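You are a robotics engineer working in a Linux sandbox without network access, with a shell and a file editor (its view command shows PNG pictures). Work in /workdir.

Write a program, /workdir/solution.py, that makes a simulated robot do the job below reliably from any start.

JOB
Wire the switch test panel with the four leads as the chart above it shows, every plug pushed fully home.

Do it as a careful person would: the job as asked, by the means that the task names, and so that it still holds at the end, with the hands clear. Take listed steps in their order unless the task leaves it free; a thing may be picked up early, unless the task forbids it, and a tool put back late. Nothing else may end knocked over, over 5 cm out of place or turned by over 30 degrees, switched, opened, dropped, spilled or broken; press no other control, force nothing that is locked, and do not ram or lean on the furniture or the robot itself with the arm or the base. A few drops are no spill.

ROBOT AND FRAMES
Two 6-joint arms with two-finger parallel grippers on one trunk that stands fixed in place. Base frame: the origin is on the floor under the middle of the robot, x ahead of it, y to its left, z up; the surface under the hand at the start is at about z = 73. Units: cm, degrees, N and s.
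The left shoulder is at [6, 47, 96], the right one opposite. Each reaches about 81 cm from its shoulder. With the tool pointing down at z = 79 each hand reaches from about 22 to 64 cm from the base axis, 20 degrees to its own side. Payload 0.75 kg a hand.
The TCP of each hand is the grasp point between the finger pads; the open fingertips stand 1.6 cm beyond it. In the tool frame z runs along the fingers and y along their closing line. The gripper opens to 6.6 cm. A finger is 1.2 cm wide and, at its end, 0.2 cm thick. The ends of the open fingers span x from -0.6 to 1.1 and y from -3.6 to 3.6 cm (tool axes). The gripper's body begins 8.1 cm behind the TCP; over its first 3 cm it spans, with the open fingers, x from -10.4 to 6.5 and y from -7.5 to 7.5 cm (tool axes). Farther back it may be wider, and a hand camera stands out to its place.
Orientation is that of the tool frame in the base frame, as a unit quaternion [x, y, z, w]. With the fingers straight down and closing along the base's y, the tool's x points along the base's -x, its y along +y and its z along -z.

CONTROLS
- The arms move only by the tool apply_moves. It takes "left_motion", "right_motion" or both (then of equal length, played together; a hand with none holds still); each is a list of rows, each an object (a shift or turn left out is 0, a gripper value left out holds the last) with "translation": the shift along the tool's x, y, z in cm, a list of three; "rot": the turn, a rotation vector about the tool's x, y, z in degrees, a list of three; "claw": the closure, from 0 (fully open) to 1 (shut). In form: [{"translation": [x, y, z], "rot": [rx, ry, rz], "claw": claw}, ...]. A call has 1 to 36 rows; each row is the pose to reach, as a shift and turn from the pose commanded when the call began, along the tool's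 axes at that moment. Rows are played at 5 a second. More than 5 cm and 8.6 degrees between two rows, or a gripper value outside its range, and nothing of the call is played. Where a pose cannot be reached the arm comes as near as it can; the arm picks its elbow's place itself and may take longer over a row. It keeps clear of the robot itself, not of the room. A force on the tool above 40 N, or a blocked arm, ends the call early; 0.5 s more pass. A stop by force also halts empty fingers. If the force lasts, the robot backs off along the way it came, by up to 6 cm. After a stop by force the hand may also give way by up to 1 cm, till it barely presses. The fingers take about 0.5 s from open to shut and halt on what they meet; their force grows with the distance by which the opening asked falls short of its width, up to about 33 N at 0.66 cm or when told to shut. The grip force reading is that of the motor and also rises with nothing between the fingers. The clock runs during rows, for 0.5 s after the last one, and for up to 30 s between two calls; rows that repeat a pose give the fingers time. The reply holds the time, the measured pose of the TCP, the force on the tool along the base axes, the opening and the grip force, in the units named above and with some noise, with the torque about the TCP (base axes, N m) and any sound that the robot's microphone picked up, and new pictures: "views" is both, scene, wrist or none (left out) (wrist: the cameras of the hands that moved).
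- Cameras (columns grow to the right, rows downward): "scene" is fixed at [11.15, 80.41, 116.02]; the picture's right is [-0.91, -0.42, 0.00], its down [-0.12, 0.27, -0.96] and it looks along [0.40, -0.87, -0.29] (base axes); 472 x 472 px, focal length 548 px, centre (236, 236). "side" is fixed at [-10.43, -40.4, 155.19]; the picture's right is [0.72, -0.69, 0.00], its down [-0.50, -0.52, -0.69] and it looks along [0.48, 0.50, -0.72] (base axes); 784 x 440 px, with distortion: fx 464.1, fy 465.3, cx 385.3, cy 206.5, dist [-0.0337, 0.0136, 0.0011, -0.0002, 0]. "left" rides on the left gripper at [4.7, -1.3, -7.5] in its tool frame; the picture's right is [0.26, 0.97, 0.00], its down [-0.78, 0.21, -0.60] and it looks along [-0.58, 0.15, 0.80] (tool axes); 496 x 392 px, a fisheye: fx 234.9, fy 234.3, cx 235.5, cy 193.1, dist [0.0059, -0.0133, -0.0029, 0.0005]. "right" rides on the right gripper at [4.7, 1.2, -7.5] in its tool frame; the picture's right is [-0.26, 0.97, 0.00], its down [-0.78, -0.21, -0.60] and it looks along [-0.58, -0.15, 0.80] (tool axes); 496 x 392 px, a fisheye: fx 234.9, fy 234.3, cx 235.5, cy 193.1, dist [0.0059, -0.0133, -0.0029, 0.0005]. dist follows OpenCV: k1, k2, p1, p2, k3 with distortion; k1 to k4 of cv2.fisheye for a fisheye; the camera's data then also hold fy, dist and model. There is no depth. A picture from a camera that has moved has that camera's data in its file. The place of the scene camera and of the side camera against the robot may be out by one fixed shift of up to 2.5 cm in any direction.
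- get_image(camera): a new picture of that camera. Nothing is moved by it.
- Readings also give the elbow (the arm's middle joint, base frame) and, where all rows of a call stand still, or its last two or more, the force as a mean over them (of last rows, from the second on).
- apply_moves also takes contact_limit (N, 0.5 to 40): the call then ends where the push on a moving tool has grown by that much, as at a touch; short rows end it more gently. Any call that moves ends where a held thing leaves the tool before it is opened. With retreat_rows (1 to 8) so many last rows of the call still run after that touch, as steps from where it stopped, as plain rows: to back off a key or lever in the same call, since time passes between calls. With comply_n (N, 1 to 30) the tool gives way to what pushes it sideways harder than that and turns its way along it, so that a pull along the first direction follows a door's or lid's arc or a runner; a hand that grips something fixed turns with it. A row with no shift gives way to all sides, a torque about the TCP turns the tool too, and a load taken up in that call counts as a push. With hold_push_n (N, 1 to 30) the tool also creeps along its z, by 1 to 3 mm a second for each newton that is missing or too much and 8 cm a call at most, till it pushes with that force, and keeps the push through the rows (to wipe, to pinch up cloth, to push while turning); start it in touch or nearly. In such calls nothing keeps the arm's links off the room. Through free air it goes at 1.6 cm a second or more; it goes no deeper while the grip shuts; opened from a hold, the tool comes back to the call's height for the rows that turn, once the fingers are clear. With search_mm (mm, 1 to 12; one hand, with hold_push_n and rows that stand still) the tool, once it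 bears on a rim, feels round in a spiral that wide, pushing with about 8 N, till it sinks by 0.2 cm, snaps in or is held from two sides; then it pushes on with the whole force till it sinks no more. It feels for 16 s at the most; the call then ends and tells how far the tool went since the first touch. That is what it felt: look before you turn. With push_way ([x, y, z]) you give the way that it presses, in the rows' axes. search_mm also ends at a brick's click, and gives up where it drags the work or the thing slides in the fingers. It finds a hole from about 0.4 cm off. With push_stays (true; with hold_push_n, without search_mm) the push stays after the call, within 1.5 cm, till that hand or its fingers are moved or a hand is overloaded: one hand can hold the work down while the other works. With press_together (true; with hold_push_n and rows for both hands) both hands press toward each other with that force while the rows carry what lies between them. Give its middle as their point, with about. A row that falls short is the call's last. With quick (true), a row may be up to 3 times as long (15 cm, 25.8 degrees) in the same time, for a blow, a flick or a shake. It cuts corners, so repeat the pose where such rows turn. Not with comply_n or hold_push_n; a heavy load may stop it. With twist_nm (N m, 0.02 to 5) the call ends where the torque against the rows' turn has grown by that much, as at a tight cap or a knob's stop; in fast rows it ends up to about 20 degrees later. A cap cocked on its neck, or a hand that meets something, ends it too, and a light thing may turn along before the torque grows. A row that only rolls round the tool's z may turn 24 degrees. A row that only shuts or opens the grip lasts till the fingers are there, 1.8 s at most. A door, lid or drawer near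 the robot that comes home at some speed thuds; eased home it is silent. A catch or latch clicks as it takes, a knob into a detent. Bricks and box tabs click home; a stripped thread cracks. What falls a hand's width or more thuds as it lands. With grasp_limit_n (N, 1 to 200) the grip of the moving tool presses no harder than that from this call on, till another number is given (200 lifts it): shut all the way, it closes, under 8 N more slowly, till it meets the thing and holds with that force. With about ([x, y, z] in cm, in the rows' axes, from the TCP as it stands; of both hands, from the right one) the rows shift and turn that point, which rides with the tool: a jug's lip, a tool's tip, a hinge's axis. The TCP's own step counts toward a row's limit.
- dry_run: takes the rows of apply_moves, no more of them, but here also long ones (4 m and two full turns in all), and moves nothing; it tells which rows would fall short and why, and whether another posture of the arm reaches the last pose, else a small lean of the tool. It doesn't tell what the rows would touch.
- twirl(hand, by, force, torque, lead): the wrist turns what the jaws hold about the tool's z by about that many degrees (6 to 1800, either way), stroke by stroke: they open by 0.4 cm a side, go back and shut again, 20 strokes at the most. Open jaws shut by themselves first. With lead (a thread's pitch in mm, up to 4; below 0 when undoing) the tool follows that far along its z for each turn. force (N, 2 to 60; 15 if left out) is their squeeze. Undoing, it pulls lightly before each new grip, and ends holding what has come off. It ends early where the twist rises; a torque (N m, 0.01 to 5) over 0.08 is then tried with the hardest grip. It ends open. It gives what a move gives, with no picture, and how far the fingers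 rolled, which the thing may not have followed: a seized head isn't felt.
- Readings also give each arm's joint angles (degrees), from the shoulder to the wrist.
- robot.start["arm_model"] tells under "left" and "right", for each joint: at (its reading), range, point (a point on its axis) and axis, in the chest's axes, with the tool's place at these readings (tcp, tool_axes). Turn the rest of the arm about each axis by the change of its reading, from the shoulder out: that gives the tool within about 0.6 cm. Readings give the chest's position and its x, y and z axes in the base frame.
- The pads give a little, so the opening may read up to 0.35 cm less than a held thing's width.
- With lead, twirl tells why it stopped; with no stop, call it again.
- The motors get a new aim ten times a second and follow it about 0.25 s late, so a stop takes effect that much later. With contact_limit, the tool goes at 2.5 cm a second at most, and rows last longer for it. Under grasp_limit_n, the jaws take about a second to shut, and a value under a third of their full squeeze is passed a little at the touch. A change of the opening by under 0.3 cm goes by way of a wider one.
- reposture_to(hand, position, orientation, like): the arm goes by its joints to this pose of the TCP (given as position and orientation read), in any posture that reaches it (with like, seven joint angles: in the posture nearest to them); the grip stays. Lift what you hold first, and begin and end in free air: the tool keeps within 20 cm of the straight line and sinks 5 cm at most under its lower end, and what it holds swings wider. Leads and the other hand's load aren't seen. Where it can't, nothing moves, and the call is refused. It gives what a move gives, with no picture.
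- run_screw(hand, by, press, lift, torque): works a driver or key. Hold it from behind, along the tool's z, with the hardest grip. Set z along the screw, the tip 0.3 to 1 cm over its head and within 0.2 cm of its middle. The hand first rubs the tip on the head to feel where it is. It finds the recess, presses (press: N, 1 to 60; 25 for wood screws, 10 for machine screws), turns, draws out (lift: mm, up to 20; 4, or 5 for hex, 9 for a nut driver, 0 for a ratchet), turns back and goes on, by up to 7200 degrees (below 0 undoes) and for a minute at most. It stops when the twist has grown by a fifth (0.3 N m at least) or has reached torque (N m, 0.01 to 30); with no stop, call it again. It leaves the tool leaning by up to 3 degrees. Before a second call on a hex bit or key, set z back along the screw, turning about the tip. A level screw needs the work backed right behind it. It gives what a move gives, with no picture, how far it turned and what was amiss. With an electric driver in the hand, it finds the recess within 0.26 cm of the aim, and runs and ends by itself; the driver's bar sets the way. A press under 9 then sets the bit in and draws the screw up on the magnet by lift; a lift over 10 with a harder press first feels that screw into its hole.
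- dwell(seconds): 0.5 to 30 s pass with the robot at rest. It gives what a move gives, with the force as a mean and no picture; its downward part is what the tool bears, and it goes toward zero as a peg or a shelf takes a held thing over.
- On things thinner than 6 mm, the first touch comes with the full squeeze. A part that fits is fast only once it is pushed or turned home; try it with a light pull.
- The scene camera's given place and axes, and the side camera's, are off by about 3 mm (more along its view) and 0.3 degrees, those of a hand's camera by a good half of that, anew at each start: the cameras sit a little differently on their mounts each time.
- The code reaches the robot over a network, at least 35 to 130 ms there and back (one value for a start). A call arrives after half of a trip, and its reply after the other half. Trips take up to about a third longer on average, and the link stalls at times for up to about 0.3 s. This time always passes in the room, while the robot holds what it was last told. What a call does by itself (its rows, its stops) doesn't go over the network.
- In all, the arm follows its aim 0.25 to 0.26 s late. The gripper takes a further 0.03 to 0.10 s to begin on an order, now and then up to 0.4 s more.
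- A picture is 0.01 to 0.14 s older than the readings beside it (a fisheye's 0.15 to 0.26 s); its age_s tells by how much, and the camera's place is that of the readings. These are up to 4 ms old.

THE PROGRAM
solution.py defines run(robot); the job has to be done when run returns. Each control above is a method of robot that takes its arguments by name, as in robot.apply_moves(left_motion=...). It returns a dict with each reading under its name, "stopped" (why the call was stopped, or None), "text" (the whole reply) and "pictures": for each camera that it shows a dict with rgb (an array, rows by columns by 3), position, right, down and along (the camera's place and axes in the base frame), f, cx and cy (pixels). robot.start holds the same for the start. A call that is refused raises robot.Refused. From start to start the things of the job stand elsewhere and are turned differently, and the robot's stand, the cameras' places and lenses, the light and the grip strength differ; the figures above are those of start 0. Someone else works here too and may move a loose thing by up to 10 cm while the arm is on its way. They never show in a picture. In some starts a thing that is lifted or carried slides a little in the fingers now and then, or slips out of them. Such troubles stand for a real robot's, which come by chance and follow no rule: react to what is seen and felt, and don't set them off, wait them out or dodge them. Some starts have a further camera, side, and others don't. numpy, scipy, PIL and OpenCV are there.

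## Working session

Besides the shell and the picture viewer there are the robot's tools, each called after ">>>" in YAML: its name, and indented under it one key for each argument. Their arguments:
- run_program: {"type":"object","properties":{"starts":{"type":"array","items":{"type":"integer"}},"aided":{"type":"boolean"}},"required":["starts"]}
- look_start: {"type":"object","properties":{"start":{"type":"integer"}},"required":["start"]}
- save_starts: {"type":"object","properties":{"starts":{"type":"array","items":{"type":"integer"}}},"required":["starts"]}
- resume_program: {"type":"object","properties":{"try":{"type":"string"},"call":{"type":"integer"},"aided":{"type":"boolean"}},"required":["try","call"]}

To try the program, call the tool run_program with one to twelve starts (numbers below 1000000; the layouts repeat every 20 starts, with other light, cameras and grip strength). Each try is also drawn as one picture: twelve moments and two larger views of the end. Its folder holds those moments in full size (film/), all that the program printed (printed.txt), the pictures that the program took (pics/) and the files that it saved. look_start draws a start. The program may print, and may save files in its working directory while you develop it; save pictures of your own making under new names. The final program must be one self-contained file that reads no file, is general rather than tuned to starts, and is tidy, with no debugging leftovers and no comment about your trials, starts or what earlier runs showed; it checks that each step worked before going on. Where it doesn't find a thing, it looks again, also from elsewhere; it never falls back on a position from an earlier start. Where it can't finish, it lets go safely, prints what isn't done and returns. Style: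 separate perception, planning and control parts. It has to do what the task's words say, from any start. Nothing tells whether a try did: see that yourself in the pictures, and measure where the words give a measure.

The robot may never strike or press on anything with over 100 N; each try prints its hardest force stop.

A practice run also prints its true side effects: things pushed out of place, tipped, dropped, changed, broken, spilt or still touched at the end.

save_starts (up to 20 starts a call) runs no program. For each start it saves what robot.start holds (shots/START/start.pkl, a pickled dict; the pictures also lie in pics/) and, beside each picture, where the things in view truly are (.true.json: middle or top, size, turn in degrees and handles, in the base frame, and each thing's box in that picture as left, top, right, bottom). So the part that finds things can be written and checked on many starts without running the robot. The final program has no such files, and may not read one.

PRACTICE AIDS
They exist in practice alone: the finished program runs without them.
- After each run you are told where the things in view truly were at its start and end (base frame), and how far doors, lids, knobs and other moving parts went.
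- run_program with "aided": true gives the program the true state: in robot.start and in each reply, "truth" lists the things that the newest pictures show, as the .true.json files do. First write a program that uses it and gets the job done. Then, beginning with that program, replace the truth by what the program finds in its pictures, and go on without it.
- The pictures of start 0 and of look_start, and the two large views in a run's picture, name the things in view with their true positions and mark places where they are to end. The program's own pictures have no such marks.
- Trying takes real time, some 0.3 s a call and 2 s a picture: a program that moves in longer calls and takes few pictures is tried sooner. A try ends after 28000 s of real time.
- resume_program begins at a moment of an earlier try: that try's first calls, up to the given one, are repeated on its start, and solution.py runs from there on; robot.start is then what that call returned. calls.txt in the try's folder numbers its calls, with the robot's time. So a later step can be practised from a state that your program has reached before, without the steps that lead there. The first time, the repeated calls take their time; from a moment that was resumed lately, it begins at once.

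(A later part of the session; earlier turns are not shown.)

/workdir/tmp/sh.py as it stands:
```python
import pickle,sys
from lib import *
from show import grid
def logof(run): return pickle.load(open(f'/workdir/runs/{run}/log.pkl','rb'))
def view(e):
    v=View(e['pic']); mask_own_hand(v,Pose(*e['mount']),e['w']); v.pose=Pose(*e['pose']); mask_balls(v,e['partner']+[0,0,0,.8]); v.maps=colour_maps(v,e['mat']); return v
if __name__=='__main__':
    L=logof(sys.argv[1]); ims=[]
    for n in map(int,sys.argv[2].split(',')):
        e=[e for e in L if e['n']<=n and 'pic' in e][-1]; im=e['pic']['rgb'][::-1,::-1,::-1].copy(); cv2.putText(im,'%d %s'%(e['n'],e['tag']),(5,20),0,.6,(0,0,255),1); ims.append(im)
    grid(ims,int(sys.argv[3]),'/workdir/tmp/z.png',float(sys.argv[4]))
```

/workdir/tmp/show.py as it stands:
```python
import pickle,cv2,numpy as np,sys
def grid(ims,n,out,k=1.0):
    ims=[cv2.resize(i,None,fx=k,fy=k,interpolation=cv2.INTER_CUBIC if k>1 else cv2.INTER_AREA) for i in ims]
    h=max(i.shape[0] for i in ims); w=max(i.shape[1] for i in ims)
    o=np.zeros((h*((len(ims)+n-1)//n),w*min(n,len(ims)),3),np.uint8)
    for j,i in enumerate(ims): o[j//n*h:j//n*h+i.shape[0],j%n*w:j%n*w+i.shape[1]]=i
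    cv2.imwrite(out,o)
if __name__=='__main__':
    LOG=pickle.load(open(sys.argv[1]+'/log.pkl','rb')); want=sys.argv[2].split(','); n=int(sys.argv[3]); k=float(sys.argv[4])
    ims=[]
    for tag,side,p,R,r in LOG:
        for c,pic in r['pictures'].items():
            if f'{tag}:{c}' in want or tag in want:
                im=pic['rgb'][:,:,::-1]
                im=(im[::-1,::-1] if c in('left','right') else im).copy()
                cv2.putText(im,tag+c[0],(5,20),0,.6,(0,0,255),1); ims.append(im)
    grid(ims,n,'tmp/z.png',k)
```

```bash
cd /workdir; cat src/21_plugs.py src/22_survey.py src/23_calibration.py
```

```text
# ======================================================================================
# Perception: the plugs
# ======================================================================================

MAT_POINTS = np.array([(x, y, 0.0) for x in np.arange(-24.0, -0.9, 1.0) for y in np.arange(-32.0, 32.1, 1.0)])


def ramp(values, low, high):
    return np.clip((values - low) / (high - low), 0.0, 1.0)


def mat_colour(view):
    """The mat's colour in this picture, which stands for the light and the camera's cast; None if unseen."""
    pixels = view.pixels(MAT_POINTS)
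    seen = sample(view.clear, pixels) > 0.99
    return np.median(sample(view.image, pixels[seen]), axis=0) if seen.sum() > 20 else None


def colour_maps(view, mat):
    """For each lead's colour, how much each pixel looks like it (0 to 1)."""
    light = cv2.GaussianBlur(view.image, (0, 0), 0.5) / mat.astype(np.float32) + 0.03
    total = light.sum(axis=2)
    red, green, blue = np.moveaxis(light / total[..., None], 2, 0)
    maps = {"red": ramp(red - green, 0.1, 0.42) * ramp(green - blue, 0.17, 0.1),
            "yellow": ramp(green - blue, 0.07, 0.2) * ramp(red - green, 0.34, 0.24),
            "blue": ramp(blue - red, 0.03, 0.17)}
    small = np.where(view.clear > 0.0, np.clip(total * 40.0, 0.0, 255.0), 110.0).astype(np.uint8)[::4, ::4]
    around = cv2.resize(cv2.medianBlur(small, 21), total.shape[::-1]) / 40.0 + 0.05
    warmth = cv2.GaussianBlur(red - blue, (0, 0), 0.7)
    grey = ramp(warmth, 0.0, 0.07) * ramp(warmth, 0.18, 0.12)
    darkness = ramp(total / np.minimum(around, 3.6), 0.62 + 0.36 * grey, 0.32 + 0.3 * grey)
    maps["black"] = darkness * ramp(cv2.dilate(sum(maps.values()), np.ones((3, 3), np.uint8)), 0.7, 0.2)
    return {colour: image.astype(np.float32) for colour, image in maps.items()}


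def plug_outline(view, plug):
    """Points of the plug frame on the outline of body and neck, their pixels and outward normals."""
    solids = (PLUG_BODY, PLUG_NECK, PLUG_TAIL, PLUG_PIN)
    corners = [view.pixels(plug.out(solid)) for solid in solids]
    hulls = [cv2.convexHull(c.astype(np.float32), returnPoints=False).ravel() for c in corners]
    rims = [c[hull] for c, hull in zip(corners, hulls)]
    edges = [np.roll(rim, -1, axis=0) - rim for rim in rims]
    outward = [unit(edge + 1e-9)[:, ::-1] * [1.0, -1.0] for edge in edges]
    points, normals = [], []
    for index, count in ((0, 48), (1, 14)):
        ends = np.r_[0.0, np.cumsum(np.linalg.norm(edges[index], axis=1))]
        places = np.interp((np.arange(count) + 0.5) / count * ends[-1], ends, np.arange(len(ends)))
        first, share = places.astype(int), (places % 1.0)[:, None]
        rim = solids[index][hulls[index]]
        found = rim[first] * (1.0 - share) + np.roll(rim, -1, axis=0)[first] * share
        pixels, free = view.pixels(plug.out(found)), np.ones(count, bool)
        for other in set(range(len(solids))) - {index}:
            free &= ((pixels[:, None] - rims[other]) * outward[other]).sum(axis=2).max(axis=1) > 0.5
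        points.append(found[free])
        normals.append(outward[index][first[free]])
    points = np.vstack(points)
    return points, view.pixels(plug.out(points)), np.vstack(normals)


def pixels_per_cm(view, point):
    return view.focal[0] / np.linalg.norm(point - view.pose.p)


def likeness(view, image, plug, shifts):
    """How well the plug's shape, moved by each of `shifts` (pixels), lies on a colour map."""
    points, pixels, normals = plug_outline(view, plug)
    margin = 0.8 + 0.15 * pixels_per_cm(view, plug.p)
    rim = pixels + shifts[:, None]
    inner, outer = rim - margin * normals, rim + margin * normals
    clear = sample(view.clear, inner) * sample(view.clear, outer)
    fall = clear * (sample(image, inner) - sample(image, outer))
    axis = np.diff(view.pixels(plug.out([(-PLUG_LENGTH, 0.0, 0.0), (0.0, 0.0, 0.0)])), axis=0)[0]
    left = normals @ [-axis[1], axis[0]] > 0.0
    flanks = [fall[:, half].sum(axis=1) / (0.7 * clear[:, half].sum(axis=1) + 0.3 * half.sum() + 1e-6)
              for half in (left, ~left)]

    def cover(xs, ys=(0.0,)):
        places = plug.out([[(x, y, 0.0) for y in ys] for x in xs])
        at = view.pixels(places) + shifts[:, None, None]
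        seen = sample(view.clear, at) * (places[..., 0] < -0.5)
        return (seen * sample(image, at) + 0.4 * (1.0 - seen)).max(axis=2).mean(axis=1)

    core = cover([-0.5, -1.1, -1.8, -2.5, -3.3, -3.8])
    cable = cover([-4.4, -4.9, -5.4, -5.9], [-0.4, -0.2, 0.0, 0.2, 0.4]) - cover([2.0, 2.4, 2.8], [-0.2, 0.0, 0.2])
    return 0.3 * np.minimum(*flanks) + 0.3 * np.mean(flanks, axis=0) + 0.25 * core + 0.15 * cable


def fit_score(view, image, plug):
    return float(likeness(view, image, plug, np.zeros((1, 2)))[0])


def shift_grid(reach, count):
    steps = np.linspace(-reach, reach, count)
    return np.array(list(itertools.product(steps, steps)))


def lying_plug(middle, yaw):
    return Pose(middle - about_z(yaw) @ PLUG_MIDDLE, about_z(yaw))


def flat(plug):
    return lying_plug(np.r_[plug.out(PLUG_MIDDLE)[:2], PLUG_HALF], yaw_of(plug.R[:, 0]))


def resting(plug):
    """A lying plug's pose rid of the fit's noise: flat on the mat unless it clearly is propped up."""
    lift = max(plug.out(PLUG_MIDDLE)[2] - PLUG_HALF - 0.1, 0.0)
    pitch = -np.degrees(np.arcsin(plug.R[2, 0])) * ramp(lift, 0.05, 0.3)
    return flat(plug).shifted(lift * UP) @ Pose(PLUG_MIDDLE, about_y(pitch)) @ Pose(-PLUG_MIDDLE)


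@dataclass
class Sighting:
    """A plug's pose, its covariance in the plug's own axes, and how well the picture bears it out."""
    pose: Pose
    covariance: np.ndarray
    score: float = 0.0

    @property
    def middle(self):
        return self.pose.out(PLUG_MIDDLE)

    @property
    def yaw(self):
        return yaw_of(self.pose.R[:, 0])


def fit_plug(view, image, guess, covariance, reaches=(0.45, 0.3, 0.2, 0.15)):
    """Refine a guessed plug pose, known to within `covariance`, on the edges of its colour map."""
    prior, step, scale = np.linalg.inv(covariance), np.zeros(6), pixels_per_cm(view, guess.p)
    for reach in reaches:
        points, pixels, normals = plug_outline(view, guess.nudged(step))
        half = int(2.0 * max(reach * scale, 1.5)) + 4
        offsets = np.arange(-half, half + 1) / 2.0
        strip = pixels[:, None] + offsets[:, None] * normals[:, None]
        profile, clear = sample(image, strip), sample(view.clear, strip) > 0.99
        fall = (profile[:, :-6] - profile[:, 6:]) * (clear[:, :-6] & clear[:, 6:])
        best = 1 + np.argmax(fall[:, 1:-1] / (1.0 + 0.5 * (offsets[4:-4] / offsets[-4]) ** 2), axis=1)
        rows = np.arange(len(best))
        window = np.clip(best[:, None] + np.arange(-1, 7), 0, 2 * half - 1)
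        drop = np.maximum(-np.diff(profile, axis=1) * (clear[:, 1:] & clear[:, :-1]), 0.0)[rows[:, None], window] + 1e-6
        edge = pixels + ((drop * (offsets[window] + 0.25)).sum(axis=1) / drop.sum(axis=1))[:, None] * normals
        strength = ramp(fall[rows, best], 0.15, 0.55)
        tolerance = 0.4 + 0.2 * reach * scale
        for _ in range(4):
            errors = np.array([((view.pixels(guess.nudged(step + 1e-3 * e).out(points)) - edge) * normals).sum(axis=1)
                               for e in np.vstack([np.zeros(6), np.eye(6)])])
            error, slope = errors[0], (errors[1:] - errors[0]).T / 1e-3
            agreement = strength / (1.0 + (error / tolerance) ** 2)
            weight = agreement / (1.5 * tolerance) ** 2
            information = slope.T @ (weight[:, None] * slope) + prior
            step = step - np.linalg.solve(information, slope.T @ (weight * error) + prior @ step)
    seen = clear[:, half - 3] & clear[:, half + 3]
    return Sighting(guess.nudged(step), np.linalg.inv(information), agreement[seen].sum() / max(seen.sum(), 8))


def lying_spread(slide, yaw):
    """How a plug on the mat may differ from a guess: along and across the mat, and a little off it."""
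    return np.diag([slide, slide, 0.2, 3.0, 4.0, yaw]) ** 2


def drift(cm, degrees):
    """What to add to a lying plug's covariance from one picture to the next."""
    return np.diag([cm, cm, 0.03, degrees, degrees, degrees]) ** 2


def plug_at(view, image, middle):
    """The lying plug that best explains a blob of colour."""
    centre, shifts = view.pixels(middle), shift_grid(1.0 * pixels_per_cm(view, middle), 9)
    trials = [(likeness(view, image, lying_plug(middle, yaw), shifts), yaw) for yaw in range(0, 360, 15)]
    scores, yaw = max(trials, key=lambda trial: trial[0].max())
    guess = lying_plug(view.on_level(centre + shifts[np.argmax(scores)], middle[2]), yaw)
    sighting = fit_plug(view, image, guess, lying_spread(0.6, 15.0))
    sighting.score = fit_score(view, image, sighting.pose)
    return sighting


PLAN_CELL = 0.2
PLAN = np.stack(np.meshgrid(np.arange(-42.0, -0.3, PLAN_CELL), np.arange(-34.6, 48.0, PLAN_CELL), [PLUG_HALF],
                            indexing="ij"), axis=-1)[:, :, 0]


def find_plugs(view, image, most=5):
    """All plugs of one colour map that lie on the bench in front of the panel, the likeliest first."""
    pixels = view.pixels(PLAN)
    near = np.linalg.norm(PLAN - view.pose.p, axis=-1) < min(48.0, 3.2 * view.pose.p[2])
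    plan = sample(image * view.clear, pixels) * near
    blobs = cv2.GaussianBlur(plan, (0, 0), 0.45 / PLAN_CELL) - cv2.GaussianBlur(plan, (0, 0), 2.0 / PLAN_CELL)
    blobs = cv2.GaussianBlur(blobs, (0, 0), 0.3 / PLAN_CELL)
    rows, columns = np.nonzero((blobs == ndimage.maximum_filter(blobs, int(2.2 / PLAN_CELL))) & (blobs > 0.27))
    order = np.argsort(-blobs[rows, columns])[:most]
    found = []
    for sighting in sorted((plug_at(view, image, middle) for middle in PLAN[rows, columns][order]), key=lambda s: -s.score):
        if sighting.score > 0.45 and all(np.linalg.norm(sighting.middle - other.middle) > 1.2 for other in found):
            found.append(sighting)
    return found


# ======================================================================================
# Perception: what several pictures tell together
# ======================================================================================

PLUG_AXIS = np.array([(x, 0.0, 0.0) for x in np.arange(-PLUG_LENGTH - NECK_LENGTH, 0.1, 0.6)])
# The chart's inks as logarithms of their red, green and blue against its paper.
INKS = {"red": (-0.15, -1.25, -1.25), "yellow": (0.05, -0.1, -1.25), "blue": (-1.2, -0.75, -0.1), "black": (-1.4, -1.35, -1.3)}

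# The cables' red, green and blue against the mat's.
TINTS = {"red": (1.72, 0.48, 0.4), "yellow": (2.0, 1.33, 0.36), "blue": (0.6, 0.76, 1.13), "black": (0.52, 0.42, 0.4)}
# A small square of the mat round a crossing, and the cells of a circle on it.
PATCH = np.stack(np.meshgrid(*[np.linspace(-2.6, 2.6, 53)] * 2, [0.0], indexing="ij"), axis=-1)[:, :, 0]
RIM_ANGLES = np.arange(0.0, 360.0, 5.0)
RIM = tuple(np.round(26 + 24 * heading(RIM_ANGLES)[:, :2]).astype(int).T)

SEATED_SPREAD = np.diag([0.4, 0.03, 0.03, 20.0, 2.0, 2.0]) ** 2
HELD_SPREAD = np.diag([0.25, 0.06, 0.25, 2.0, 4.0, 1.2]) ** 2
SLIDING_SPREAD = np.diag([0.15, 0.01, 0.01, 0.1, 0.2, 0.1]) ** 2


def read_chart(views):
    """For each colour the two sockets under its dots on the chart; None unless the pictures settle it."""
    core = np.array([(0.0, y, z) for y, z in shift_grid(0.3, 3)])
    rim = np.array([(0.0, 1.5 * np.cos(a), 1.5 * np.sin(a)) for a in np.radians(np.arange(0, 360, 20))])
    inks = np.array([INKS[colour] for colour in COLOURS])
    misfit, looks = np.zeros((len(SOCKETS), len(COLOURS))), np.zeros(len(SOCKETS))
    for view, (index, dot) in itertools.product(views, enumerate(CHART_DOTS)):
        if sample(view.clear, view.pixels(dot + rim)).min() > 0.99:
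            paper = np.percentile(sample(view.image, view.pixels(dot + rim)), 80, axis=0)
            ink = np.log((sample(view.image, view.pixels(dot + core)).mean(axis=0) + 3.0) / paper)
            misfit[index] += np.linalg.norm((ink - inks) - 0.6 * (ink - inks).mean(axis=1, keepdims=True), axis=1)
            looks[index] += 1
    colours = np.argmin(misfit, axis=1)
    wiring = {colour: np.nonzero(colours == k)[0].tolist() for k, colour in enumerate(COLOURS)}
    return wiring if looks.all() and all(len(pair) == 2 for pair in wiring.values()) else None


def view_weight(view, plug):
    """How much a picture can tell of a plug there: more when near, from above and in the clear."""
    share = sample(view.clear, view.pixels(plug.out(PLUG_AXIS))).mean()
    steepness = unit(view.pose.p - plug.p)[2]
    return float(ramp(share, 0.5, 1.0) * steepness * pixels_per_cm(view, plug.p) ** 2)


def joint_sighting(views, colour, plug):
    """Fit a lying plug to all the pictures that show its place, and score it on them."""
    weights = np.array([view_weight(view, plug) for view in views])
    useful = [(weights[k], views[k]) for k in np.argsort(weights) if weights[k] > 0.15 * weights.max()]
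    sighting = Sighting(plug, lying_spread(0.5, 10.0))
    for _, view in useful:
        sighting = fit_plug(view, view.maps[colour], sighting.pose, sighting.covariance + drift(0.1, 1.0))
    scores = [likeness(view, view.maps[colour], sighting.pose, shift_grid(0.2 * pixels_per_cm(view, plug.p), 3)).max()
              for _, view in useful]
    total = sum(weight for weight, _ in useful)
    sighting.score = float(np.dot(scores, [weight for weight, _ in useful]) / (total + 2.0))
    return sighting


def locate_plugs(views, colour, count, before):
    """Up to `count` lying plugs of a colour that the pictures agree on; `before` is where they were last seen."""
    found = [joint_sighting(views, colour, flat(plug.pose)) for plug in before]
    if len(found) == count and all(plug.score > 0.75 and np.linalg.norm(plug.middle - old.middle) < 0.5
                                   for plug, old in zip(found, before)):
        return found
    seeds = []
    for view in views:
        if colour not in view.plugs:
            view.plugs[colour] = find_plugs(view, view.maps[colour])
        for seed in view.plugs[colour]:
            if all(np.linalg.norm(seed.middle - other.middle) > 0.5 or abs(wrap(seed.yaw - other.yaw)) > 15.0 for other in seeds):
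                seeds.append(seed)
    trials = found + [joint_sighting(views, colour, lying_plug(seed.middle + shift * heading(seed.yaw), seed.yaw + flip))
                      for seed in seeds for flip, shift in ((0.0, 0.0), (180.0, -0.4))]
    found = []
    for trial in sorted(trials, key=lambda trial: -trial.score):
        if trial.score > 0.4 and not any(same_place(trial.pose, other.pose) for other in found):
            found.append(trial)
    return found[:count]


def same_place(a, b):
    """Whether two plugs would lie in each other."""
    gaps = np.linalg.norm(a.out(PLUG_AXIS[2:])[:, None] - b.out(PLUG_AXIS[2:]), axis=-1)
    return gaps.min() < 0.75


def plan_maps(views):
    """For each colour a map of the bench from above: how far the pictures agree that its lead lies there."""
    points = PLAN - 0.35 * UP
    totals, weights = dict.fromkeys(COLOURS, 0.0), 1e-9
    for view in views:
        pixels = view.pixels(points)
        weight = sample(view.clear, pixels) / np.linalg.norm(points - view.pose.p, axis=-1) ** 4
        totals = {colour: total + weight * sample(view.maps[colour], pixels) for colour, total in totals.items()}
        weights = weights + weight
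    return {colour: (total / weights).astype(np.float32) for colour, total in totals.items()}


def on_plan(plan, points):
    return sample(plan, (points - PLAN[0, 0])[..., 1::-1] / PLAN_CELL)


def trace_cable(plan, plug, length=13):
    """Poses along the cable behind a lying plug, one for each cm as far as the map shows it."""
    poses = [flat(plug) @ Pose(CABLE_ROOT)]
    behind = np.array([(x, 0.0, 0.0) for x in (-0.5, -1.0, -1.5, -2.0)])
    while len(poses) <= length:
        bends = [poses[-1] @ Pose(R=about_z(bend)) for bend in (0, -6, 6, -12, 12, -20, 20)]
        best = max(bends, key=lambda pose: on_plan(plan, pose.out(behind)).mean())
        if on_plan(plan, best.out(behind)).mean() < 0.15:
            break
        poses.append(best @ Pose(behind[1]))
    return poses[1:]


def strand(views, colours, points):
    """How surely a cable of one of the colours passes through each point.

    It must show there in every picture in which no other lead may be hiding it.
    """
    least, looks = dict.fromkeys(colours, 1.0), dict.fromkeys(colours, 0)
    for view in views:
        pixels = view.pixels(points)
        clear = (sample(view.clear, pixels) > 0.99) & (np.linalg.norm(points - view.pose.p, axis=-1) < 42.0)
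        shown = {colour: sample(cv2.dilate(image, np.ones((3, 3), np.uint8)), pixels) for colour, image in view.maps.items()}
        for colour in colours:
            seen = clear & ((shown[colour] > 0.6) | (sum(shown.values()) - shown[colour] < 0.6))
            if colour == "black":
                # The shaded foot of the panel looks much like the black cable.
                seen &= np.abs(view.on_level(pixels, 0.0)[..., 0] - 1.0) > 1.8
            least[colour] = np.minimum(least[colour], np.where(seen, shown[colour], 1.0))
            looks[colour] = looks[colour] + seen
    return np.max([least[colour] * (looks[colour] >= 2) for colour in colours], axis=0)


def runs_through(share, found):
    """Whether a cable, `share` of each cell of a patch, crosses that unbroken; None unless it comes in and goes out."""
    values = share[RIM] * (cv2.dilate(found, np.ones((3, 3), np.uint8))[RIM] > 0.5)
    first = np.argmax(values)
    second = np.argmax(values * (np.abs(wrap(RIM_ANGLES - RIM_ANGLES[first])) > 80.0))
    if values[second] < 0.35 or second == first:
        return None
    labels = ndimage.label(share > 0.4 * values[second], np.ones((3, 3)))[0][RIM]
    return labels[first] == labels[second]


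def find_crossings(view):
    """Where a picture shows one lead lying on another: (upper colour, lower colour, point)."""
    near = (np.linalg.norm(PLAN - view.pose.p, axis=-1) < min(34.0, 1.8 * view.pose.p[2])) & (PLAN[..., 0] < -3.0)
    pixels = view.pixels(PLAN)
    plan = {colour: cv2.dilate(sample(image * view.clear, pixels) * near, np.ones((5, 5), np.uint8))
            for colour, image in view.maps.items()}
    found = []
    for pair in itertools.combinations(COLOURS, 2):
        both = cv2.GaussianBlur(np.minimum(plan[pair[0]], plan[pair[1]]), (0, 0), 2.0)
        for point in PLAN[(both == ndimage.maximum_filter(both, 13)) & (both > 0.3)]:
            pixels = view.pixels(point + PATCH)
            if sample(view.clear, pixels).min() > 0.99:
                patch = sample(view.image, pixels)
                shares = (patch / np.median(patch, axis=(0, 1)) - 1.0) @ np.linalg.pinv(np.array([TINTS[c] for c in pair]) - 1.0)
                whole = [runs_through(shares[..., k], sample(view.maps[colour], pixels)) for k, colour in enumerate(pair)]
                if None not in whole and whole[0] != whole[1]:
                    found.append((*(pair if whole[0] else pair[::-1]), point))
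    return found


def locate_crossings(views):
    """The crossings on whose upper lead most of the pictures agree."""
    found = [crossing for view in views for crossing in find_crossings(view)]

    def votes(pair, point):
        return sum(other[:2] == pair and np.linalg.norm(other[2] - point) < 1.5 for other in found)

    return [(upper, lower, point) for upper, lower, point in found if votes((upper, lower), point) > votes((lower, upper), point)]


def seated_plug(views, colour, socket):
    """How well the pictures show a plug of that colour in a socket, and by how much it stands out of it."""
    guess = Pose(SOCKETS[socket])
    weights = np.array([view_weight(view, guess) for view in views])
    found = []
    for view, weight in zip(views, weights):
        if weight > 0.2 * weights.max():
            image = view.maps[colour]
            fits = [fit_plug(view, image, guess.shifted([-gap, 0.0, 0.0]), SEATED_SPREAD) for gap in (0.0, 0.7)]
            plug = max(fits, key=lambda fit: fit_score(view, image, fit.pose)).pose
            found.append((sample(image, view.pixels(plug.out(PLUG_AXIS[1:4]))).mean(), -plug.p[0], weight))
    if not found:
        return None
    scores, gaps, weights = np.transpose(found)
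    return float(np.average(scores, weights=weights)), float(np.average(gaps, weights=weights))


def held_plug(view, mount, opening, colour, taken, last):
    """The plug between the fingers, which may have slid or swung there since it was `taken` or `last` seen."""
    view = copy.copy(view)
    # Only the finger on the camera's side hides the plug, but a black plug doesn't stand out from the other one.
    mask_own_hand(view, mount, opening, 2, (1.0, -1.0) if colour == "black" else (np.sign(mount.p[1]),))
    glare = cv2.dilate((view.rgb.min(axis=2) > 200).astype(np.uint8), np.ones((5, 5), np.uint8))
    view.clear[glare > 0] = 0.0
    if colour == "black":
        # Nor does it from a socket's ring; with one behind its front edge, only a slide along the pin can be seen.
        mask_balls(view, np.column_stack([SOCKETS, np.full(len(SOCKETS), 0.85 * DOT_RADIUS)]))
        apart = np.linalg.norm(view.pixels(SOCKETS) - view.pixels(last.out(PLUG_HALF * UP)), axis=1).min()
        if apart < DOT_RADIUS * pixels_per_cm(view, last.p):
            return fit_plug(view, view.maps[colour], last, SLIDING_SPREAD)
    near = fit_plug(view, view.maps[colour], taken, HELD_SPREAD)
    if near.score > 0.55:
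        return near
    middle = Pose(PLUG_MIDDLE)
    slips = [taken @ middle.nudged([x, 0.0, z, 0.0, pitch, 0.0]) @ middle.inverse()
             for x in (-0.6, 0.0, 0.6) for z in (-0.45, 0.0, 0.45) for pitch in (-12.0, 0.0, 12.0)]
    far = max((fit_plug(view, view.maps[colour], pose, HELD_SPREAD) for pose in slips),
              key=lambda fit: fit.score - 0.04 * np.linalg.norm(taken.step_to(fit.pose) / np.sqrt(np.diag(HELD_SPREAD))))
    return far if far.score > near.score + 0.15 else near


# ======================================================================================
# Perception: where the arms truly are
# ======================================================================================

class Calibration:
    """A Kalman filter for the panel's place and, for each arm, its joints' errors and its camera's seat."""

    def __init__(self, kinematics, mounts, panel):
        self.kinematics, self.mounts = kinematics, mounts
        self.state = np.r_[panel.p, yaw_of(panel.R[:, 0]), np.zeros(24)]
        arm = [1.5, 1.0, 1.0, 3.0, 3.0, 3.0, 0.25, 0.25, 0.25, 0.4, 0.4, 0.4]
        self.covariance = np.diag(np.r_[4.0, 4.0, 3.0, 8.0, arm, arm] ** 2.0)
        self.last_q = {}

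    @staticmethod
    def part(side):
        return 4 + 12 * SIDES.index(side) + np.arange(12)

    def model(self, side, state=None):
        """Kinematics whose tool is the side's camera, in the panel frame."""
        state = self.state if state is None else state
        own = state[self.part(side)]
        base = Pose(state[:3], about_z(state[3])).inverse()
        return self.kinematics[side].placed(base, own[:6], self.mounts[side].nudged(own[6:]))

    def expect(self, side, q):
        """The camera's pose at a posture, and its slopes by the state."""
        pose = self.model(side).tool(q)
        slope = np.zeros((6, len(self.state)))
        for index in np.r_[np.arange(4), self.part(side)]:
            state = self.state + 1e-3 * np.eye(len(self.state))[index]
            slope[:, index] = pose.step_to(self.model(side, state).tool(q)) / 1e-3
        return pose, slope

    def predict(self, side, q):
        """The camera's pose at a new posture and its covariance.  Play in the joints shifts as they turn."""
        joints = self.part(side)[:6]
        travel = np.abs(q - self.last_q.get(side, q))
        self.covariance[joints, joints] += travel * [2e-4, 4e-4, 4e-4, 2e-3, 2e-3, 2e-3]
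        self.last_q[side] = q
        pose, slope = self.expect(side, q)
        return pose, slope @ self.covariance @ slope.T

    def update(self, side, q, fix):
        prior = self.state
        for _ in range(3):
            pose, slope = self.expect(side, q)
            noise = fix.covariance + spread(0.06, 0.15)
            gain = self.covariance @ slope.T @ np.linalg.inv(slope @ self.covariance @ slope.T + noise)
            self.state = prior + gain @ (pose.step_to(fix.pose) + slope @ (self.state - prior))
        self.covariance = self.covariance - gain @ slope @ self.covariance
```

```bash
cd /workdir; ls runs | tail -14; cat tmp/fc.py; for d in runs/023_*; do echo "== $d"; grep -i -E "stop" $d/notes.txt | grep -v -i "contact" | cut -c1-260 | head -8; done
```

```text
022_start129
022_start135
023_start122
023_start126
023_start127
023_start130
023_start131
023_start132
023_start133
023_start137
023_start149
023_start155
023_start169
023_start175
import sys
from sh import *
L=logof(sys.argv[1]); a,b=map(int,sys.argv[2:4])
np.set_printoptions(precision=2,suppress=True,linewidth=200)
for e in L:
    if a<=e['n']<=b: print(e['n'],e['tag'],e['side'],'F',np.array(e['F']),'w',e['w'],'tool',e['tool'][0],'cmd-tool',e['cmd'][0]-e['tool'][0])
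== runs/023_start122
[586]    ! ["stopped in row 1 (left hand): the force on the tool changed by as much as was asked; the commanded pose now lies on the row's line, as far along as the tool got"]
[588]    ! ["stopped in row 1 (left hand): the force on the tool changed by as much as was asked; the commanded pose now lies on the row's line, as far along as the tool got"]
[590]    ! ["stopped in row 1 (left hand): the force on the tool changed by as much as was asked; the commanded pose now lies on the row's line, as far along as the tool got"]
[628]    ! ["stopped in row 1 (right hand): the force on the tool changed by as much as was asked; the commanded pose now lies on the row's line, as far along as the tool got"]
== runs/023_start126
[513]    ! ["stopped in row 1 (left hand): the force on the tool changed by as much as was asked; the commanded pose now lies on the row's line, as far along as the tool got"]
== runs/023_start127
[179]    ! ["stopped in row 1 (right hand): the force on the tool changed by as much as was asked; the commanded pose now lies on the row's line, as far along as the tool got"]
[647]    ! ["stopped in row 1 (left hand): the force on the tool changed by as much as was asked; the commanded pose now lies on the row's line, as far along as the tool got"]
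[672]    ! ['stopped in row 1 (left hand): the force on the tool passed its limit at 40 N (the readings are from after the stop); the commanded pose is now the measured one']
[689]    ! ['stopped in row 1 (right hand): the force on the tool passed its limit at 40 N (the readings are from after the stop); the commanded pose is now the measured one']
== runs/023_start130
[578]    ! ["stopped in row 1 (left hand): the force on the tool changed by as much as was asked; the commanded pose now lies on the row's line, as far along as the tool got"]
[600]    ! ['stopped in row 1 (left hand): the force on the tool passed its limit at 40 N (the readings are from after the stop); the commanded pose is now the measured one']
[617]    ! ['stopped in row 1 (left hand): the force on the tool passed its limit at 40 N (the readings are from after the stop); the commanded pose is now the measured one']
== runs/023_start131
[211]    ! ["stopped in row 1 (left hand): the force on the tool changed by as much as was asked; the commanded pose now lies on the row's line, as far along as the tool got"]
[699]    ! ["stopped in row 1 (left hand): the force on the tool changed by as much as was asked; the commanded pose now lies on the row's line, as far along as the tool got"]
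[719]    ! ['stopped in row 1 (left hand): the force on the tool passed its limit at 40 N (the readings are from after the stop); the commanded pose is now the measured one']
[739]    ! ["stopped in row 1 (left hand): the force on the tool changed by as much as was asked; the commanded pose now lies on the row's line, as far along as the tool got"]
[741]    ! ['stopped in row 1 (left hand): the force on the tool passed its limit at 40 N (the readings are from after the stop); the commanded pose is now the measured one']
[785]    ! ['stopped in row 1 (right hand): the force on the tool passed its limit at 40 N (the readings are from after the stop); the commanded pose is now the measured one']
[827]    ! ["stopped in row 1 (right hand): the force on the tool changed by as much as was asked; the commanded pose now lies on the row's line, as far along as the tool got"]
[831]    ! ["stopped in row 1 (right hand): the force on the tool changed by as much as was asked; the commanded pose now lies on the row's line, as far along as the tool got"]
== runs/023_start132
[488]    ! ["stopped in row 1 (right hand): the force on the tool changed by as much as was asked; the commanded pose now lies on the row's line, as far along as the tool got"]
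== runs/023_start133
[509]    ! ["stopped in row 1 (left hand): the force on the tool changed by as much as was asked; the commanded pose now lies on the row's line, as far along as the tool got"]
[529]    ! ["stopped in row 1 (left hand): the force on the tool changed by as much as was asked; the commanded pose now lies on the row's line, as far along as the tool got"]
[573]    ! ['stopped in row 1 (right hand): the force on the tool passed its limit at 40 N (the readings are from after the stop); the commanded pose is now the measured one']
== runs/023_start137
[503]    ! ["stopped in row 1 (left hand): the force on the tool changed by as much as was asked; the commanded pose now lies on the row's line, as far along as the tool got"]
[576]    ! ['stopped in row 1 (right hand): the force on the tool passed its limit at 40 N (the readings are from after the stop); the commanded pose is now the measured one']
== runs/023_start149
[249]    ! ['stopped in row 1 (left hand): the force on the tool passed its limit at 40 N (the readings are from after the stop); the commanded pose is now the measured one']
[624]    ! ["stopped in row 1 (left hand): the force on the tool changed by as much as was asked; the commanded pose now lies on the row's line, as far along as the tool got"]
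[647]    ! ["stopped in row 1 (left hand): the force on the tool changed by as much as was asked; the commanded pose now lies on the row's line, as far along as the tool got"]
[651]    ! ['stopped in row 1 (left hand): the force on the tool passed its limit at 40 N (the readings are from after the stop); the commanded pose is now the measured one']
[671]    ! ["stopped in row 1 (left hand): the force on the tool changed by as much as was asked; the commanded pose now lies on the row's line, as far along as the tool got"]
[673]    ! ['stopped in row 1 (left hand): the force on the tool passed its limit at 40 N (the readings are from after the stop); the commanded pose is now the measured one']
[694]    ! ['stopped in row 1 (right hand): the force on the tool passed its limit at 40 N (the readings are from after the stop); the commanded pose is now the measured one']
== runs/023_start155
[171]    ! ['stopped in row 1 (left hand): the force on the tool passed its limit at 40 N (the readings are from after the stop); the commanded pose is now the measured one']
[316]    ! ['stopped in row 1 (left hand): the force on the tool passed its limit at 40 N (the readings are from after the stop); the commanded pose is now the measured one']
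[589]    ! ['stopped in row 1 (left hand): the force on the tool passed its limit at 40 N (the readings are from after the stop); the commanded pose is now the measured one']
[612]    ! ["stopped in row 1 (left hand): the force on the tool changed by as much as was asked; the commanded pose now lies on the row's line, as far along as the tool got"]
[613]    ! ['stopped in row 2 (left hand): the force on the tool passed its limit at 40 N (the readings are from after the stop); the commanded pose is now the measured one']
[656]    ! ["stopped in row 1 (right hand): the force on the tool changed by as much as was asked; the commanded pose now lies on the row's line, as far along as the tool got"]
== runs/023_start169
[181]    ! ["stopped in row 1 (left hand): the force on the tool changed by as much as was asked; the commanded pose now lies on the row's line, as far along as the tool got"]
== runs/023_start175
[573]    ! ["stopped in row 1 (right hand): the force on the tool changed by as much as was asked; the commanded pose now lies on the row's line, as far along as the tool got"]
[576]    ! ["stopped in row 1 (right hand): the force on the tool changed by as much as was asked; the commanded pose now lies on the row's line, as far along as the tool got"]
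[577]    ! ['stopped in row 1 (right hand): the force on the tool passed its limit at 40 N (the readings are from after the stop); the commanded pose is now the measured one']
```

```bash
cd /workdir; tail -60 runs/023_start149/notes.txt | cut -c1-420
```

```text
[545] SCENE t=1852 sim=1071 6 views [0, 1, 2, 4, 5, 6, 7]  blue:(-10.4,-1.2,0.6,40|0.64)
[545] MOVE t=1854 blue [-10.42  -1.2 ] 40 right tilt 30  open 3.2  CABLE  cost 8.1 -> (array([-19.,   6.]), 40)
[546]    plug [-10.43  -1.07   0.63] 40.0 0.64 0.7
[550]    inhand [0. 0. 0.] tip [-8.52  0.36  4.14] true-mid [-0.45 -0.05 -1.03] (49, 74)
[550]   took 0.2 [0. 0. 0.]
[551]    poor fix lay 0 6 3
[551]    inhand [0. 0. 0.] tip [-16.59   7.77   4.17] true-mid [-0.37 -0.06 -0.88] (48, 76)
[562] SCENE t=1925 sim=1116 6 views [0, 1, 2, 4, 5, 6, 7]  blue:(-20.1,6.2,0.6,85|0.89)
[562] MOVE t=1926 blue [-20.07   6.24] 85 right tilt 40  open 3.2    cost 4.9 -> 3
[563]    plug [-20.08   6.28   0.7 ] 85.9 0.82 0.85
[564]    plug [-20.07   6.27   0.74] 85.9 0.77 0.78
[565]    plug [-20.04   6.31   0.74] 85.9 0.63 0.76
[567]    inhand [0.08 0.15 1.72] tip [-19.71   7.46   6.28] true-mid [-0.01 -0.16 -0.05] (85, 90)
[567]   took 1.17 [-0.03 -0.2  -0.12]
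[568]    inhand [ 0.14 -0.01  2.27] tip [-2.82  3.67  6.77] true-mid [-0.18 -0.05  0.02] (0, 93)
[569]    inhand [0.06 0.05 1.78] tip [-1.59  4.52  4.97] true-mid [-0.01 -0.04 -0.07] (0, 93)
[572]    inhand [0.09 0.05 1.43] tip [-0.67  4.5   4.99] true-mid [ 0.07 -0.02 -0.07] (0, 93)
[573]    inhand [0.1  0.05 1.28] tip [-0.38  4.49  4.94] true-mid [ 0.08 -0.01 -0.02] (0, 93)
[573]    lined -1.45/.04/-.08 -1.25/-.01/.03 -.96/-.01/-.03 -.58/.02/-.02 -.41/-.03/-.02
[597]    ! ['heard: snap']
[598]    pushed -.14/-.15/-.06 .01/.02/-.00 .07/.05/-.02 .08/.07/-.02 .13/.09/-.03 .14/.10/-.04 .23/.08/-.06 .25/.08/-.06 .36/.07/.01 .49/-.01/.12 .69/-.05/.20 .75/-.05/.18 .83/-.04/.20 .92/-.04/.23 .96/-.01/.24 1.01/.00/.23 1.01/.01/.23 1.06/.01/.26 1.11/.02/.28 1.15/.02/.28 1.16/.05/.24 1.20/.05/.23 1.25/-.01/.27 1.29/.01/.26 1.26/-.07/.27
[598]   PUSH True roll 28.0 q [ 53.  63.  51. 136. -26. -82.]
[608] SCENE t=2025 sim=1190 6 views [0, 1, 2, 3, 4, 5, 6, 7]  
[608] AGAIN ('red', 0, 0.0)
[609]   PRESS ('red', 0, 0.0, 0.0)
[624]    ! ["stopped in row 1 (left hand): the force on the tool changed by as much as was asked; the commanded pose now lies on the row's line, as far along as the tool got"]
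[629]    pushed 1.36/-.01/-.00 1.37/-.01/-.02 1.38/-.01/-.04 1.40/-.01/-.05 1.40/-.03/-.07 1.41/-.04/-.07 1.46/-.05/-.06 1.52/-.05/-.00 1.54/-.04/.00 1.59/.00/.03 1.60/.01/.03 1.61/-.00/.02 1.61/-.00/.01 1.57/.02/.08
[629]   PUSH False roll -1.0 q [ 32.  32. 109. -86.  20. 105.]
[631] AGAIN ('red', 1, 0.0)
[632]   PRESS ('red', 1, 0.0, 0.0)
[647]    ! ["stopped in row 1 (left hand): the force on the tool changed by as much as was asked; the commanded pose now lies on the row's line, as far along as the tool got"]
[651]    ! ['stopped in row 1 (left hand): the force on the tool passed its limit at 40 N (the readings are from after the stop); the commanded pose is now the measured one']
[652]    pushed 1.48/-.01/.00 1.49/-.02/-.02 1.50/-.03/-.04 1.50/-.03/-.05 1.56/.01/-.07 1.57/.02/-.05 1.60/-.00/-.07 1.62/-.03/-.07 1.60/.00/-.04 1.61/-.01/-.02 1.62/-.00/.01 1.66/-.03/-.04 1.81/-.00/.03 1.82/-.01/.06 1.81/-.01/.05
[652]   PUSH False roll 0.0 q [ 42.  40.  94. -66.  29.  92.]
[654] AGAIN ('yellow', 2, 0.0)
[655]   PRESS ('yellow', 2, 0.0, 0.0)
[671]    ! ["stopped in row 1 (left hand): the force on the tool changed by as much as was asked; the commanded pose now lies on the row's line, as far along as the tool got"]
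[673]    ! ['stopped in row 1 (left hand): the force on the tool passed its limit at 40 N (the readings are from after the stop); the commanded pose is now the measured one']
[674]    pushed 1.36/-.01/.00 1.36/-.01/-.00 1.36/-.01/-.02 1.39/-.01/-.02 1.39/-.02/-.03 1.38/-.01/-.03 1.38/-.03/-.04 1.38/-.02/-.04 1.39/-.03/-.05 1.39/-.03/-.06 1.41/-.03/-.06 1.44/-.03/-.05 1.44/-.03/-.07 1.46/-.01/-.04 1.45/-.00/-.04
[674]   PUSH False roll 0.0 q [ 47.  45.  82. -55.  36.  84.]
[677] AGAIN ('yellow', 4, 0.0)
[678]   PRESS ('yellow', 4, 0.0, 0.0)
[694]    ! ['stopped in row 1 (right hand): the force on the tool passed its limit at 40 N (the readings are from after the stop); the commanded pose is now the measured one']
[695]    pushed 1.47/.01/.04 1.48/.01/.04 1.48/.02/.04 1.48/.03/.02 1.49/.04/.01 1.50/.07/.01 1.50/.08/.01 1.48/.10/.01 1.49/.08/.02 1.49/.09/.01 1.50/.11/.02 1.53/.15/.04 1.50/.01/.10 1.46/-.01/.08
[695]   PUSH False roll -0.0 q [ 51.  58.  55. -42.  50.  73.]
[697] AGAIN ('blue', 5, 0.0)
[698]   PRESS ('blue', 5, 0.0, 0.0)
[716]    pushed 1.53/.03/.01 1.53/.05/-.01 1.54/.06/-.01 1.53/.05/-.02 1.54/.07/-.02 1.54/.08/-.03 1.54/.08/-.03 1.55/.09/-.03 1.55/.09/-.04 1.56/.10/-.03 1.60/.09/-.02 1.61/.11/-.00 1.63/.11/-.02 1.65/.12/-.01 1.58/-.02/.02
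[716]   PUSH False roll -0.0 q [ 48.  50.  73. -49.  42.  82.]
[718] AGAIN ('black', 6, 0.0)
[719]   PRESS ('black', 6, 0.0, 0.0)
[737]    pushed 1.45/.03/.00 1.46/.05/-.01 1.43/.06/.00 1.47/.06/-.01 1.46/.09/-.01 1.47/.10/-.01 1.51/.11/-.03 1.52/.11/-.03 1.52/.11/-.03 1.52/.12/-.04 1.53/.13/-.05 1.53/.13/-.05 1.54/.14/-.06 1.55/.15/-.07 1.51/.05/-.06
[737]   PUSH False roll 0.0 q [ 43.  43.  86. -53.  35.  85.]
[739] AGAIN ('black', 7, 0.0)
[740]   PRESS ('black', 7, 0.0, 0.0)
[758]    pushed 1.49/.01/-.00 1.48/.04/-.03 1.49/.07/-.04 1.53/.08/-.05 1.52/.10/-.05 1.53/.11/-.07 1.55/.10/-.05 1.55/.11/-.07 1.57/.11/-.05 1.60/.12/-.07 1.61/.12/-.06 1.65/.10/-.04 1.64/.12/-.03 1.66/.13/-.02 1.66/.03/-.01
[758]   PUSH False roll 0.0 q [ 34.  35. 103. -70.  25.  98.]
[768] SCENE t=2255 sim=1375 6 views [0, 1, 2, 3, 4, 5, 6, 7]  
[768] MOVE none
[768] END t=2255
```

```bash
cd /workdir/tmp; python3 fc.py 023_start149 585 602; cat th.py; python3 - <<'E'
from sh import *
L=logof('023_start149')
for e in L[594:]:
    if e.get('truth'):
        t=[(x['centre'],x['yaw'],x['tilt']) for x in e['truth'] if x['name']=='blue plug']
        if t and e['n']<640: print(e['n'],t)
print(L[600]['truth'][0])
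E
python3 fc.py 023_start149 655 676
```

```text
585 in right F [-19.7 -14.3   4.5] w 1.17 tool [53.1   5.94 79.59] cmd-tool [ 2.28 -1.83  0.56]
586 in right F [-21.1 -12.1   4.2] w 1.17 tool [53.18  5.96 79.61] cmd-tool [ 2.74 -2.22  0.74]
587 in right F [-20.7 -11.    4.5] w 1.17 tool [53.25  5.97 79.61] cmd-tool [ 3.22 -2.61  0.94]
588 in right F [-18.2  -0.9   2. ] w 1.17 tool [53.3   5.99 79.62] cmd-tool [ 3.62 -3.01  1.11]
589 in right F [-22.9  -4.3   3.1] w 1.16 tool [53.34  5.99 79.6 ] cmd-tool [ 3.93 -3.27  1.25]
590 in right F [-23.7  -5.9   3.7] w 1.16 tool [53.35  6.   79.61] cmd-tool [ 4.3  -3.58  1.36]
591 in right F [-30.  -12.8   1.6] w 1.16 tool [53.39  6.   79.62] cmd-tool [ 4.72 -3.99  1.49]
592 in right F [-29.3 -11.8   4.7] w 1.16 tool [53.45  6.02 79.65] cmd-tool [ 4.93 -4.29  1.39]
593 in right F [-30.3 -12.1   3.6] w 1.16 tool [53.49  6.02 79.66] cmd-tool [ 4.97 -4.49  1.03]
594 in right F [-22.3   1.5   4. ] w 1.16 tool [53.5   6.05 79.61] cmd-tool [ 5.   -4.69  0.73]
595 in right F [-22.7   2.6   4.7] w 1.16 tool [53.54  6.03 79.6 ] cmd-tool [ 5.1  -4.89  0.64]
596 in right F [-25.7  -4.4   4.6] w 1.16 tool [53.58  6.   79.63] cmd-tool [ 5.23 -5.07  0.5 ]
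597 in right F [-28.1  -6.6   6.2] w 1.16 tool [53.62  6.01 79.61] cmd-tool [ 5.2  -5.15  0.32]
598 in right F [-2.8 -5.8 -0.5] w 1.16 tool [53.59  5.96 79.63] cmd-tool [0.27 0.1  1.44]
599 in right F [ -6.4 -11.2   1.6] w 2.56 tool [53.63  6.03 79.74] cmd-tool [0.23 0.03 1.33]
600 in right F [ 9.7 12.  -7.4] w 2.56 tool [50.17  3.44 84.45] cmd-tool [0.03 0.16 2.24]
601 survey right F [ 6.6 12.1 -1.6] w 6.56 tool [32.16 -6.64 93.23] cmd-tool [-0.07 -0.15  0.97]
602 survey right F [-0.7 -0.8  2. ] w 6.56 tool [ 30.17 -15.88  90.89] cmd-tool [-0.08 -0.38 -0.21]
import sys,pickle,numpy as np
np.set_printoptions(precision=2,suppress=True,linewidth=200)
run=sys.argv[1]; L=pickle.load(open(f'/workdir/runs/{run}/log.pkl','rb'))
# history of seated plugs' truth
last={}
for e in L:
    for t in e.get('truth') or []:
        if t['name'].endswith(' plug') and t['centre'][2]>77.5 and t['centre'][2]<78.4 and e['tag']=='survey':
            c=np.array(t['centre']); key=(t['name'],round(c[1]/2))
            v=np.r_[c,t['yaw'],t['tilt']]
            if key not in last or np.abs(last[key]-v)[:3].max()>0.04:
                print(e['n'],t['name'],v); last[key]=v
595 [([53.4, 6.4, 78.1], -89.0, 87), ([53.6, -8.0, 78.0], -90.0, 90)]
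596 [([53.4, 6.4, 78.1], -89.0, 87), ([53.6, -8.0, 78.0], -90.0, 90)]
597 [([53.5, 6.4, 78.1], -89.0, 87), ([53.6, -8.0, 78.0], -90.0, 90)]
598 [([53.5, 6.4, 78.1], -90.0, 87), ([53.6, -8.0, 78.0], -90.0, 90)]
599 [([53.5, 6.5, 78.0], -89.0, 90), ([53.6, -8.0, 78.0], -90.0, 90)]
600 [([53.5, 6.5, 78.0], -89.0, 90), ([53.6, -8.0, 78.0], -90.0, 90)]
601 [([53.5, 6.5, 78.0], -89.0, 90), ([53.6, -8.0, 78.0], -90.0, 90)]
602 [([53.5, 6.5, 78.0], -89.0, 90), ([53.6, -8.0, 78.0], -90.0, 90)]
603 [([53.5, 6.5, 78.0], -89.0, 90), ([53.6, -8.0, 78.0], -90.0, 90)]
604 [([53.5, 6.5, 78.0], -89.0, 90), ([53.6, -8.0, 78.0], -90.0, 90)]
605 [([53.5, 6.5, 78.0], -89.0, 90), ([53.6, -8.0, 78.0], -90.0, 90)]
606 [([53.5, 6.5, 78.0], -89.0, 90), ([53.6, -8.0, 78.0], -90.0, 90)]
607 [([53.5, 6.5, 78.0], -89.0, 90), ([53.6, -8.0, 78.0], -90.0, 90)]
608 [([53.5, 6.5, 78.0], -89.0, 90), ([53.6, -8.0, 78.0], -90.0, 90)]
609 [([53.5, 6.5, 78.0], -89.0, 90), ([53.6, -8.0, 78.0], -90.0, 90)]
610 [([53.5, 6.5, 78.0], -89.0, 90), ([53.6, -8.0, 78.0], -90.0, 90)]
611 [([53.5, 6.5, 78.0], -89.0, 90), ([53.6, -8.0, 78.0], -90.0, 90)]
612 [([53.5, 6.5, 78.0], -89.0, 90), ([53.6, -8.0, 78.0], -90.0, 90)]
613 [([53.5, 6.5, 78.0], -89.0, 90), ([53.6, -8.0, 78.0], -90.0, 90)]
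614 [([53.5, 6.5, 78.0], -89.0, 90), ([53.6, -8.0, 78.0], -90.0, 90)]
615 [([53.5, 6.5, 78.0], -89.0, 90), ([53.6, -8.0, 78.0], -90.0, 90)]
616 [([53.5, 6.5, 78.0], -89.0, 90), ([53.6, -8.0, 78.0], -90.0, 90)]
617 [([53.5, 6.5, 78.0], -89.0, 90), ([53.6, -8.0, 78.0], -90.0, 90)]
618 [([53.5, 6.5, 78.0], -89.0, 90), ([53.6, -8.0, 78.0], -90.0, 90)]
619 [([53.5, 6.5, 78.0], -89.0, 90), ([53.6, -8.0, 78.0], -90.0, 90)]
620 [([53.5, 6.5, 78.0], -89.0, 90), ([53.6, -8.0, 78.0], -90.0, 90)]
621 [([53.5, 6.5, 78.0], -89.0, 90), ([53.6, -8.0, 78.0], -90.0, 90)]
622 [([53.5, 6.5, 78.0], -89.0, 90), ([53.6, -8.0, 78.0], -90.0, 90)]
623 [([53.5, 6.5, 78.0], -89.0, 90), ([53.6, -8.0, 78.0], -90.0, 90)]
624 [([53.5, 6.5, 78.0], -89.0, 90), ([53.6, -8.0, 78.0], -90.0, 90)]
625 [([53.5, 6.5, 78.0], -89.0, 90), ([53.6, -8.0, 78.0], -90.0, 90)]
626 [([53.5, 6.5, 78.0], -89.0, 90), ([53.6, -8.0, 78.0], -90.0, 90)]
627 [([53.5, 6.5, 78.0], -89.0, 90), ([53.6, -8.0, 78.0], -90.0, 90)]
628 [([53.5, 6.5, 78.0], -89.0, 90), ([53.6, -8.0, 78.0], -90.0, 90)]
629 [([53.5, 6.5, 78.0], -89.0, 90), ([53.6, -8.0, 78.0], -90.0, 90)]
630 [([53.5, 6.5, 78.0], -89.0, 90), ([53.6, -8.0, 78.0], -90.0, 90)]
631 [([53.5, 6.5, 78.0], -89.0, 90), ([53.6, -8.0, 78.0], -90.0, 90)]
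632 [([53.5, 6.5, 78.0], -89.0, 90), ([53.6, -8.0, 78.0], -90.0, 90)]
633 [([53.5, 6.5, 78.0], -89.0, 90), ([53.6, -8.0, 78.0], -90.0, 90)]
634 [([53.5, 6.5, 78.0], -89.0, 90), ([53.6, -8.0, 78.0], -90.0, 90)]
635 [([53.5, 6.5, 78.0], -89.0, 90), ([53.6, -8.0, 78.0], -90.0, 90)]
636 [([53.5, 6.5, 78.0], -89.0, 90), ([53.6, -8.0, 78.0], -90.0, 90)]
637 [([53.5, 6.5, 78.0], -89.0, 90), ([53.6, -8.0, 78.0], -90.0, 90)]
638 [([53.5, 6.5, 78.0], -89.0, 90), ([53.6, -8.0, 78.0], -90.0, 90)]
639 [([53.5, 6.5, 78.0], -89.0, 90), ([53.6, -8.0, 78.0], -90.0, 90)]
{'name': 'red test lead', 'centre': [44.7, 20.7, 77.4], 'corners': [[51.0, 17.4, 78.0], [51.0, 27.0, 77.9], [38.9, 18.2, 76.8], [38.9, 18.2, 76.8]], 'top_z': 79.1}
655 again left F [-6.6 11.7  1.1] w 2.61 tool [49.26 11.6  85.2 ] cmd-tool [-0.09 -0.23 -0.57]
656 again left F [-9.4  8.1  5.2] w 2.61 tool [52.66 11.46 79.51] cmd-tool [ 0.13 -0.1  -0.45]
657 again left F [-9.1  9.6  4.1] w 2.61 tool [52.71 11.45 79.53] cmd-tool [ 0.12  0.07 -0.44]
658 again left F [-10.1   8.5   3.8] w 1.21 tool [52.72 11.44 79.53] cmd-tool [ 0.11  0.08 -0.44]
659 again left F [-11.2  11.1   4.8] w 1.21 tool [52.72 11.43 79.53] cmd-tool [ 0.26  0.09 -0.44]
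660 again left F [-15.1  12.    4. ] w 1.21 tool [52.73 11.42 79.54] cmd-tool [ 0.53  0.26 -0.25]
661 again left F [-16.7  10.5   5. ] w 1.21 tool [52.74 11.42 79.54] cmd-tool [ 0.79  0.43 -0.06]
662 again left F [-23.4  14.1   5.1] w 1.21 tool [52.77 11.41 79.54] cmd-tool [1.03 0.6  0.14]
663 again left F [-20.9   8.1   5.5] w 1.21 tool [52.77 11.39 79.53] cmd-tool [1.28 0.75 0.31]
664 again left F [-23.2   7.7   5.4] w 1.21 tool [52.76 11.4  79.53] cmd-tool [1.56 0.92 0.51]
665 again left F [-24.8   7.1   5.3] w 1.21 tool [52.76 11.4  79.52] cmd-tool [1.84 1.1  0.74]
666 again left F [-26.1   8.5   5.1] w 1.21 tool [52.76 11.39 79.52] cmd-tool [2.11 1.28 0.95]
667 again left F [-33.1  12.    4.2] w 1.21 tool [52.77 11.39 79.51] cmd-tool [2.37 1.46 1.16]
668 again left F [-26.7   3.1   5.7] w 1.21 tool [52.77 11.38 79.5 ] cmd-tool [2.39 1.46 1.22]
669 again left F [-28.7   3.6   4.3] w 1.21 tool [52.79 11.38 79.5 ] cmd-tool [2.67 1.62 1.53]
670 again left F [-38.2  11.4   3.1] w 1.21 tool [52.81 11.39 79.5 ] cmd-tool [2.93 1.74 1.81]Traceback (most recent call last):
  File "/workdir/tmp/fc.py", line 6, in <module>
    if a<=e['n']<=b: print(e['n'],e['tag'],e['side'],'F',np.array(e['F']),'w',e['w'],'tool',e['tool'][0],'cmd-tool',e['cmd'][0]-e['tool'][0])
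                                                                                            ~^^^^^^^^
KeyError: 'tool'
```

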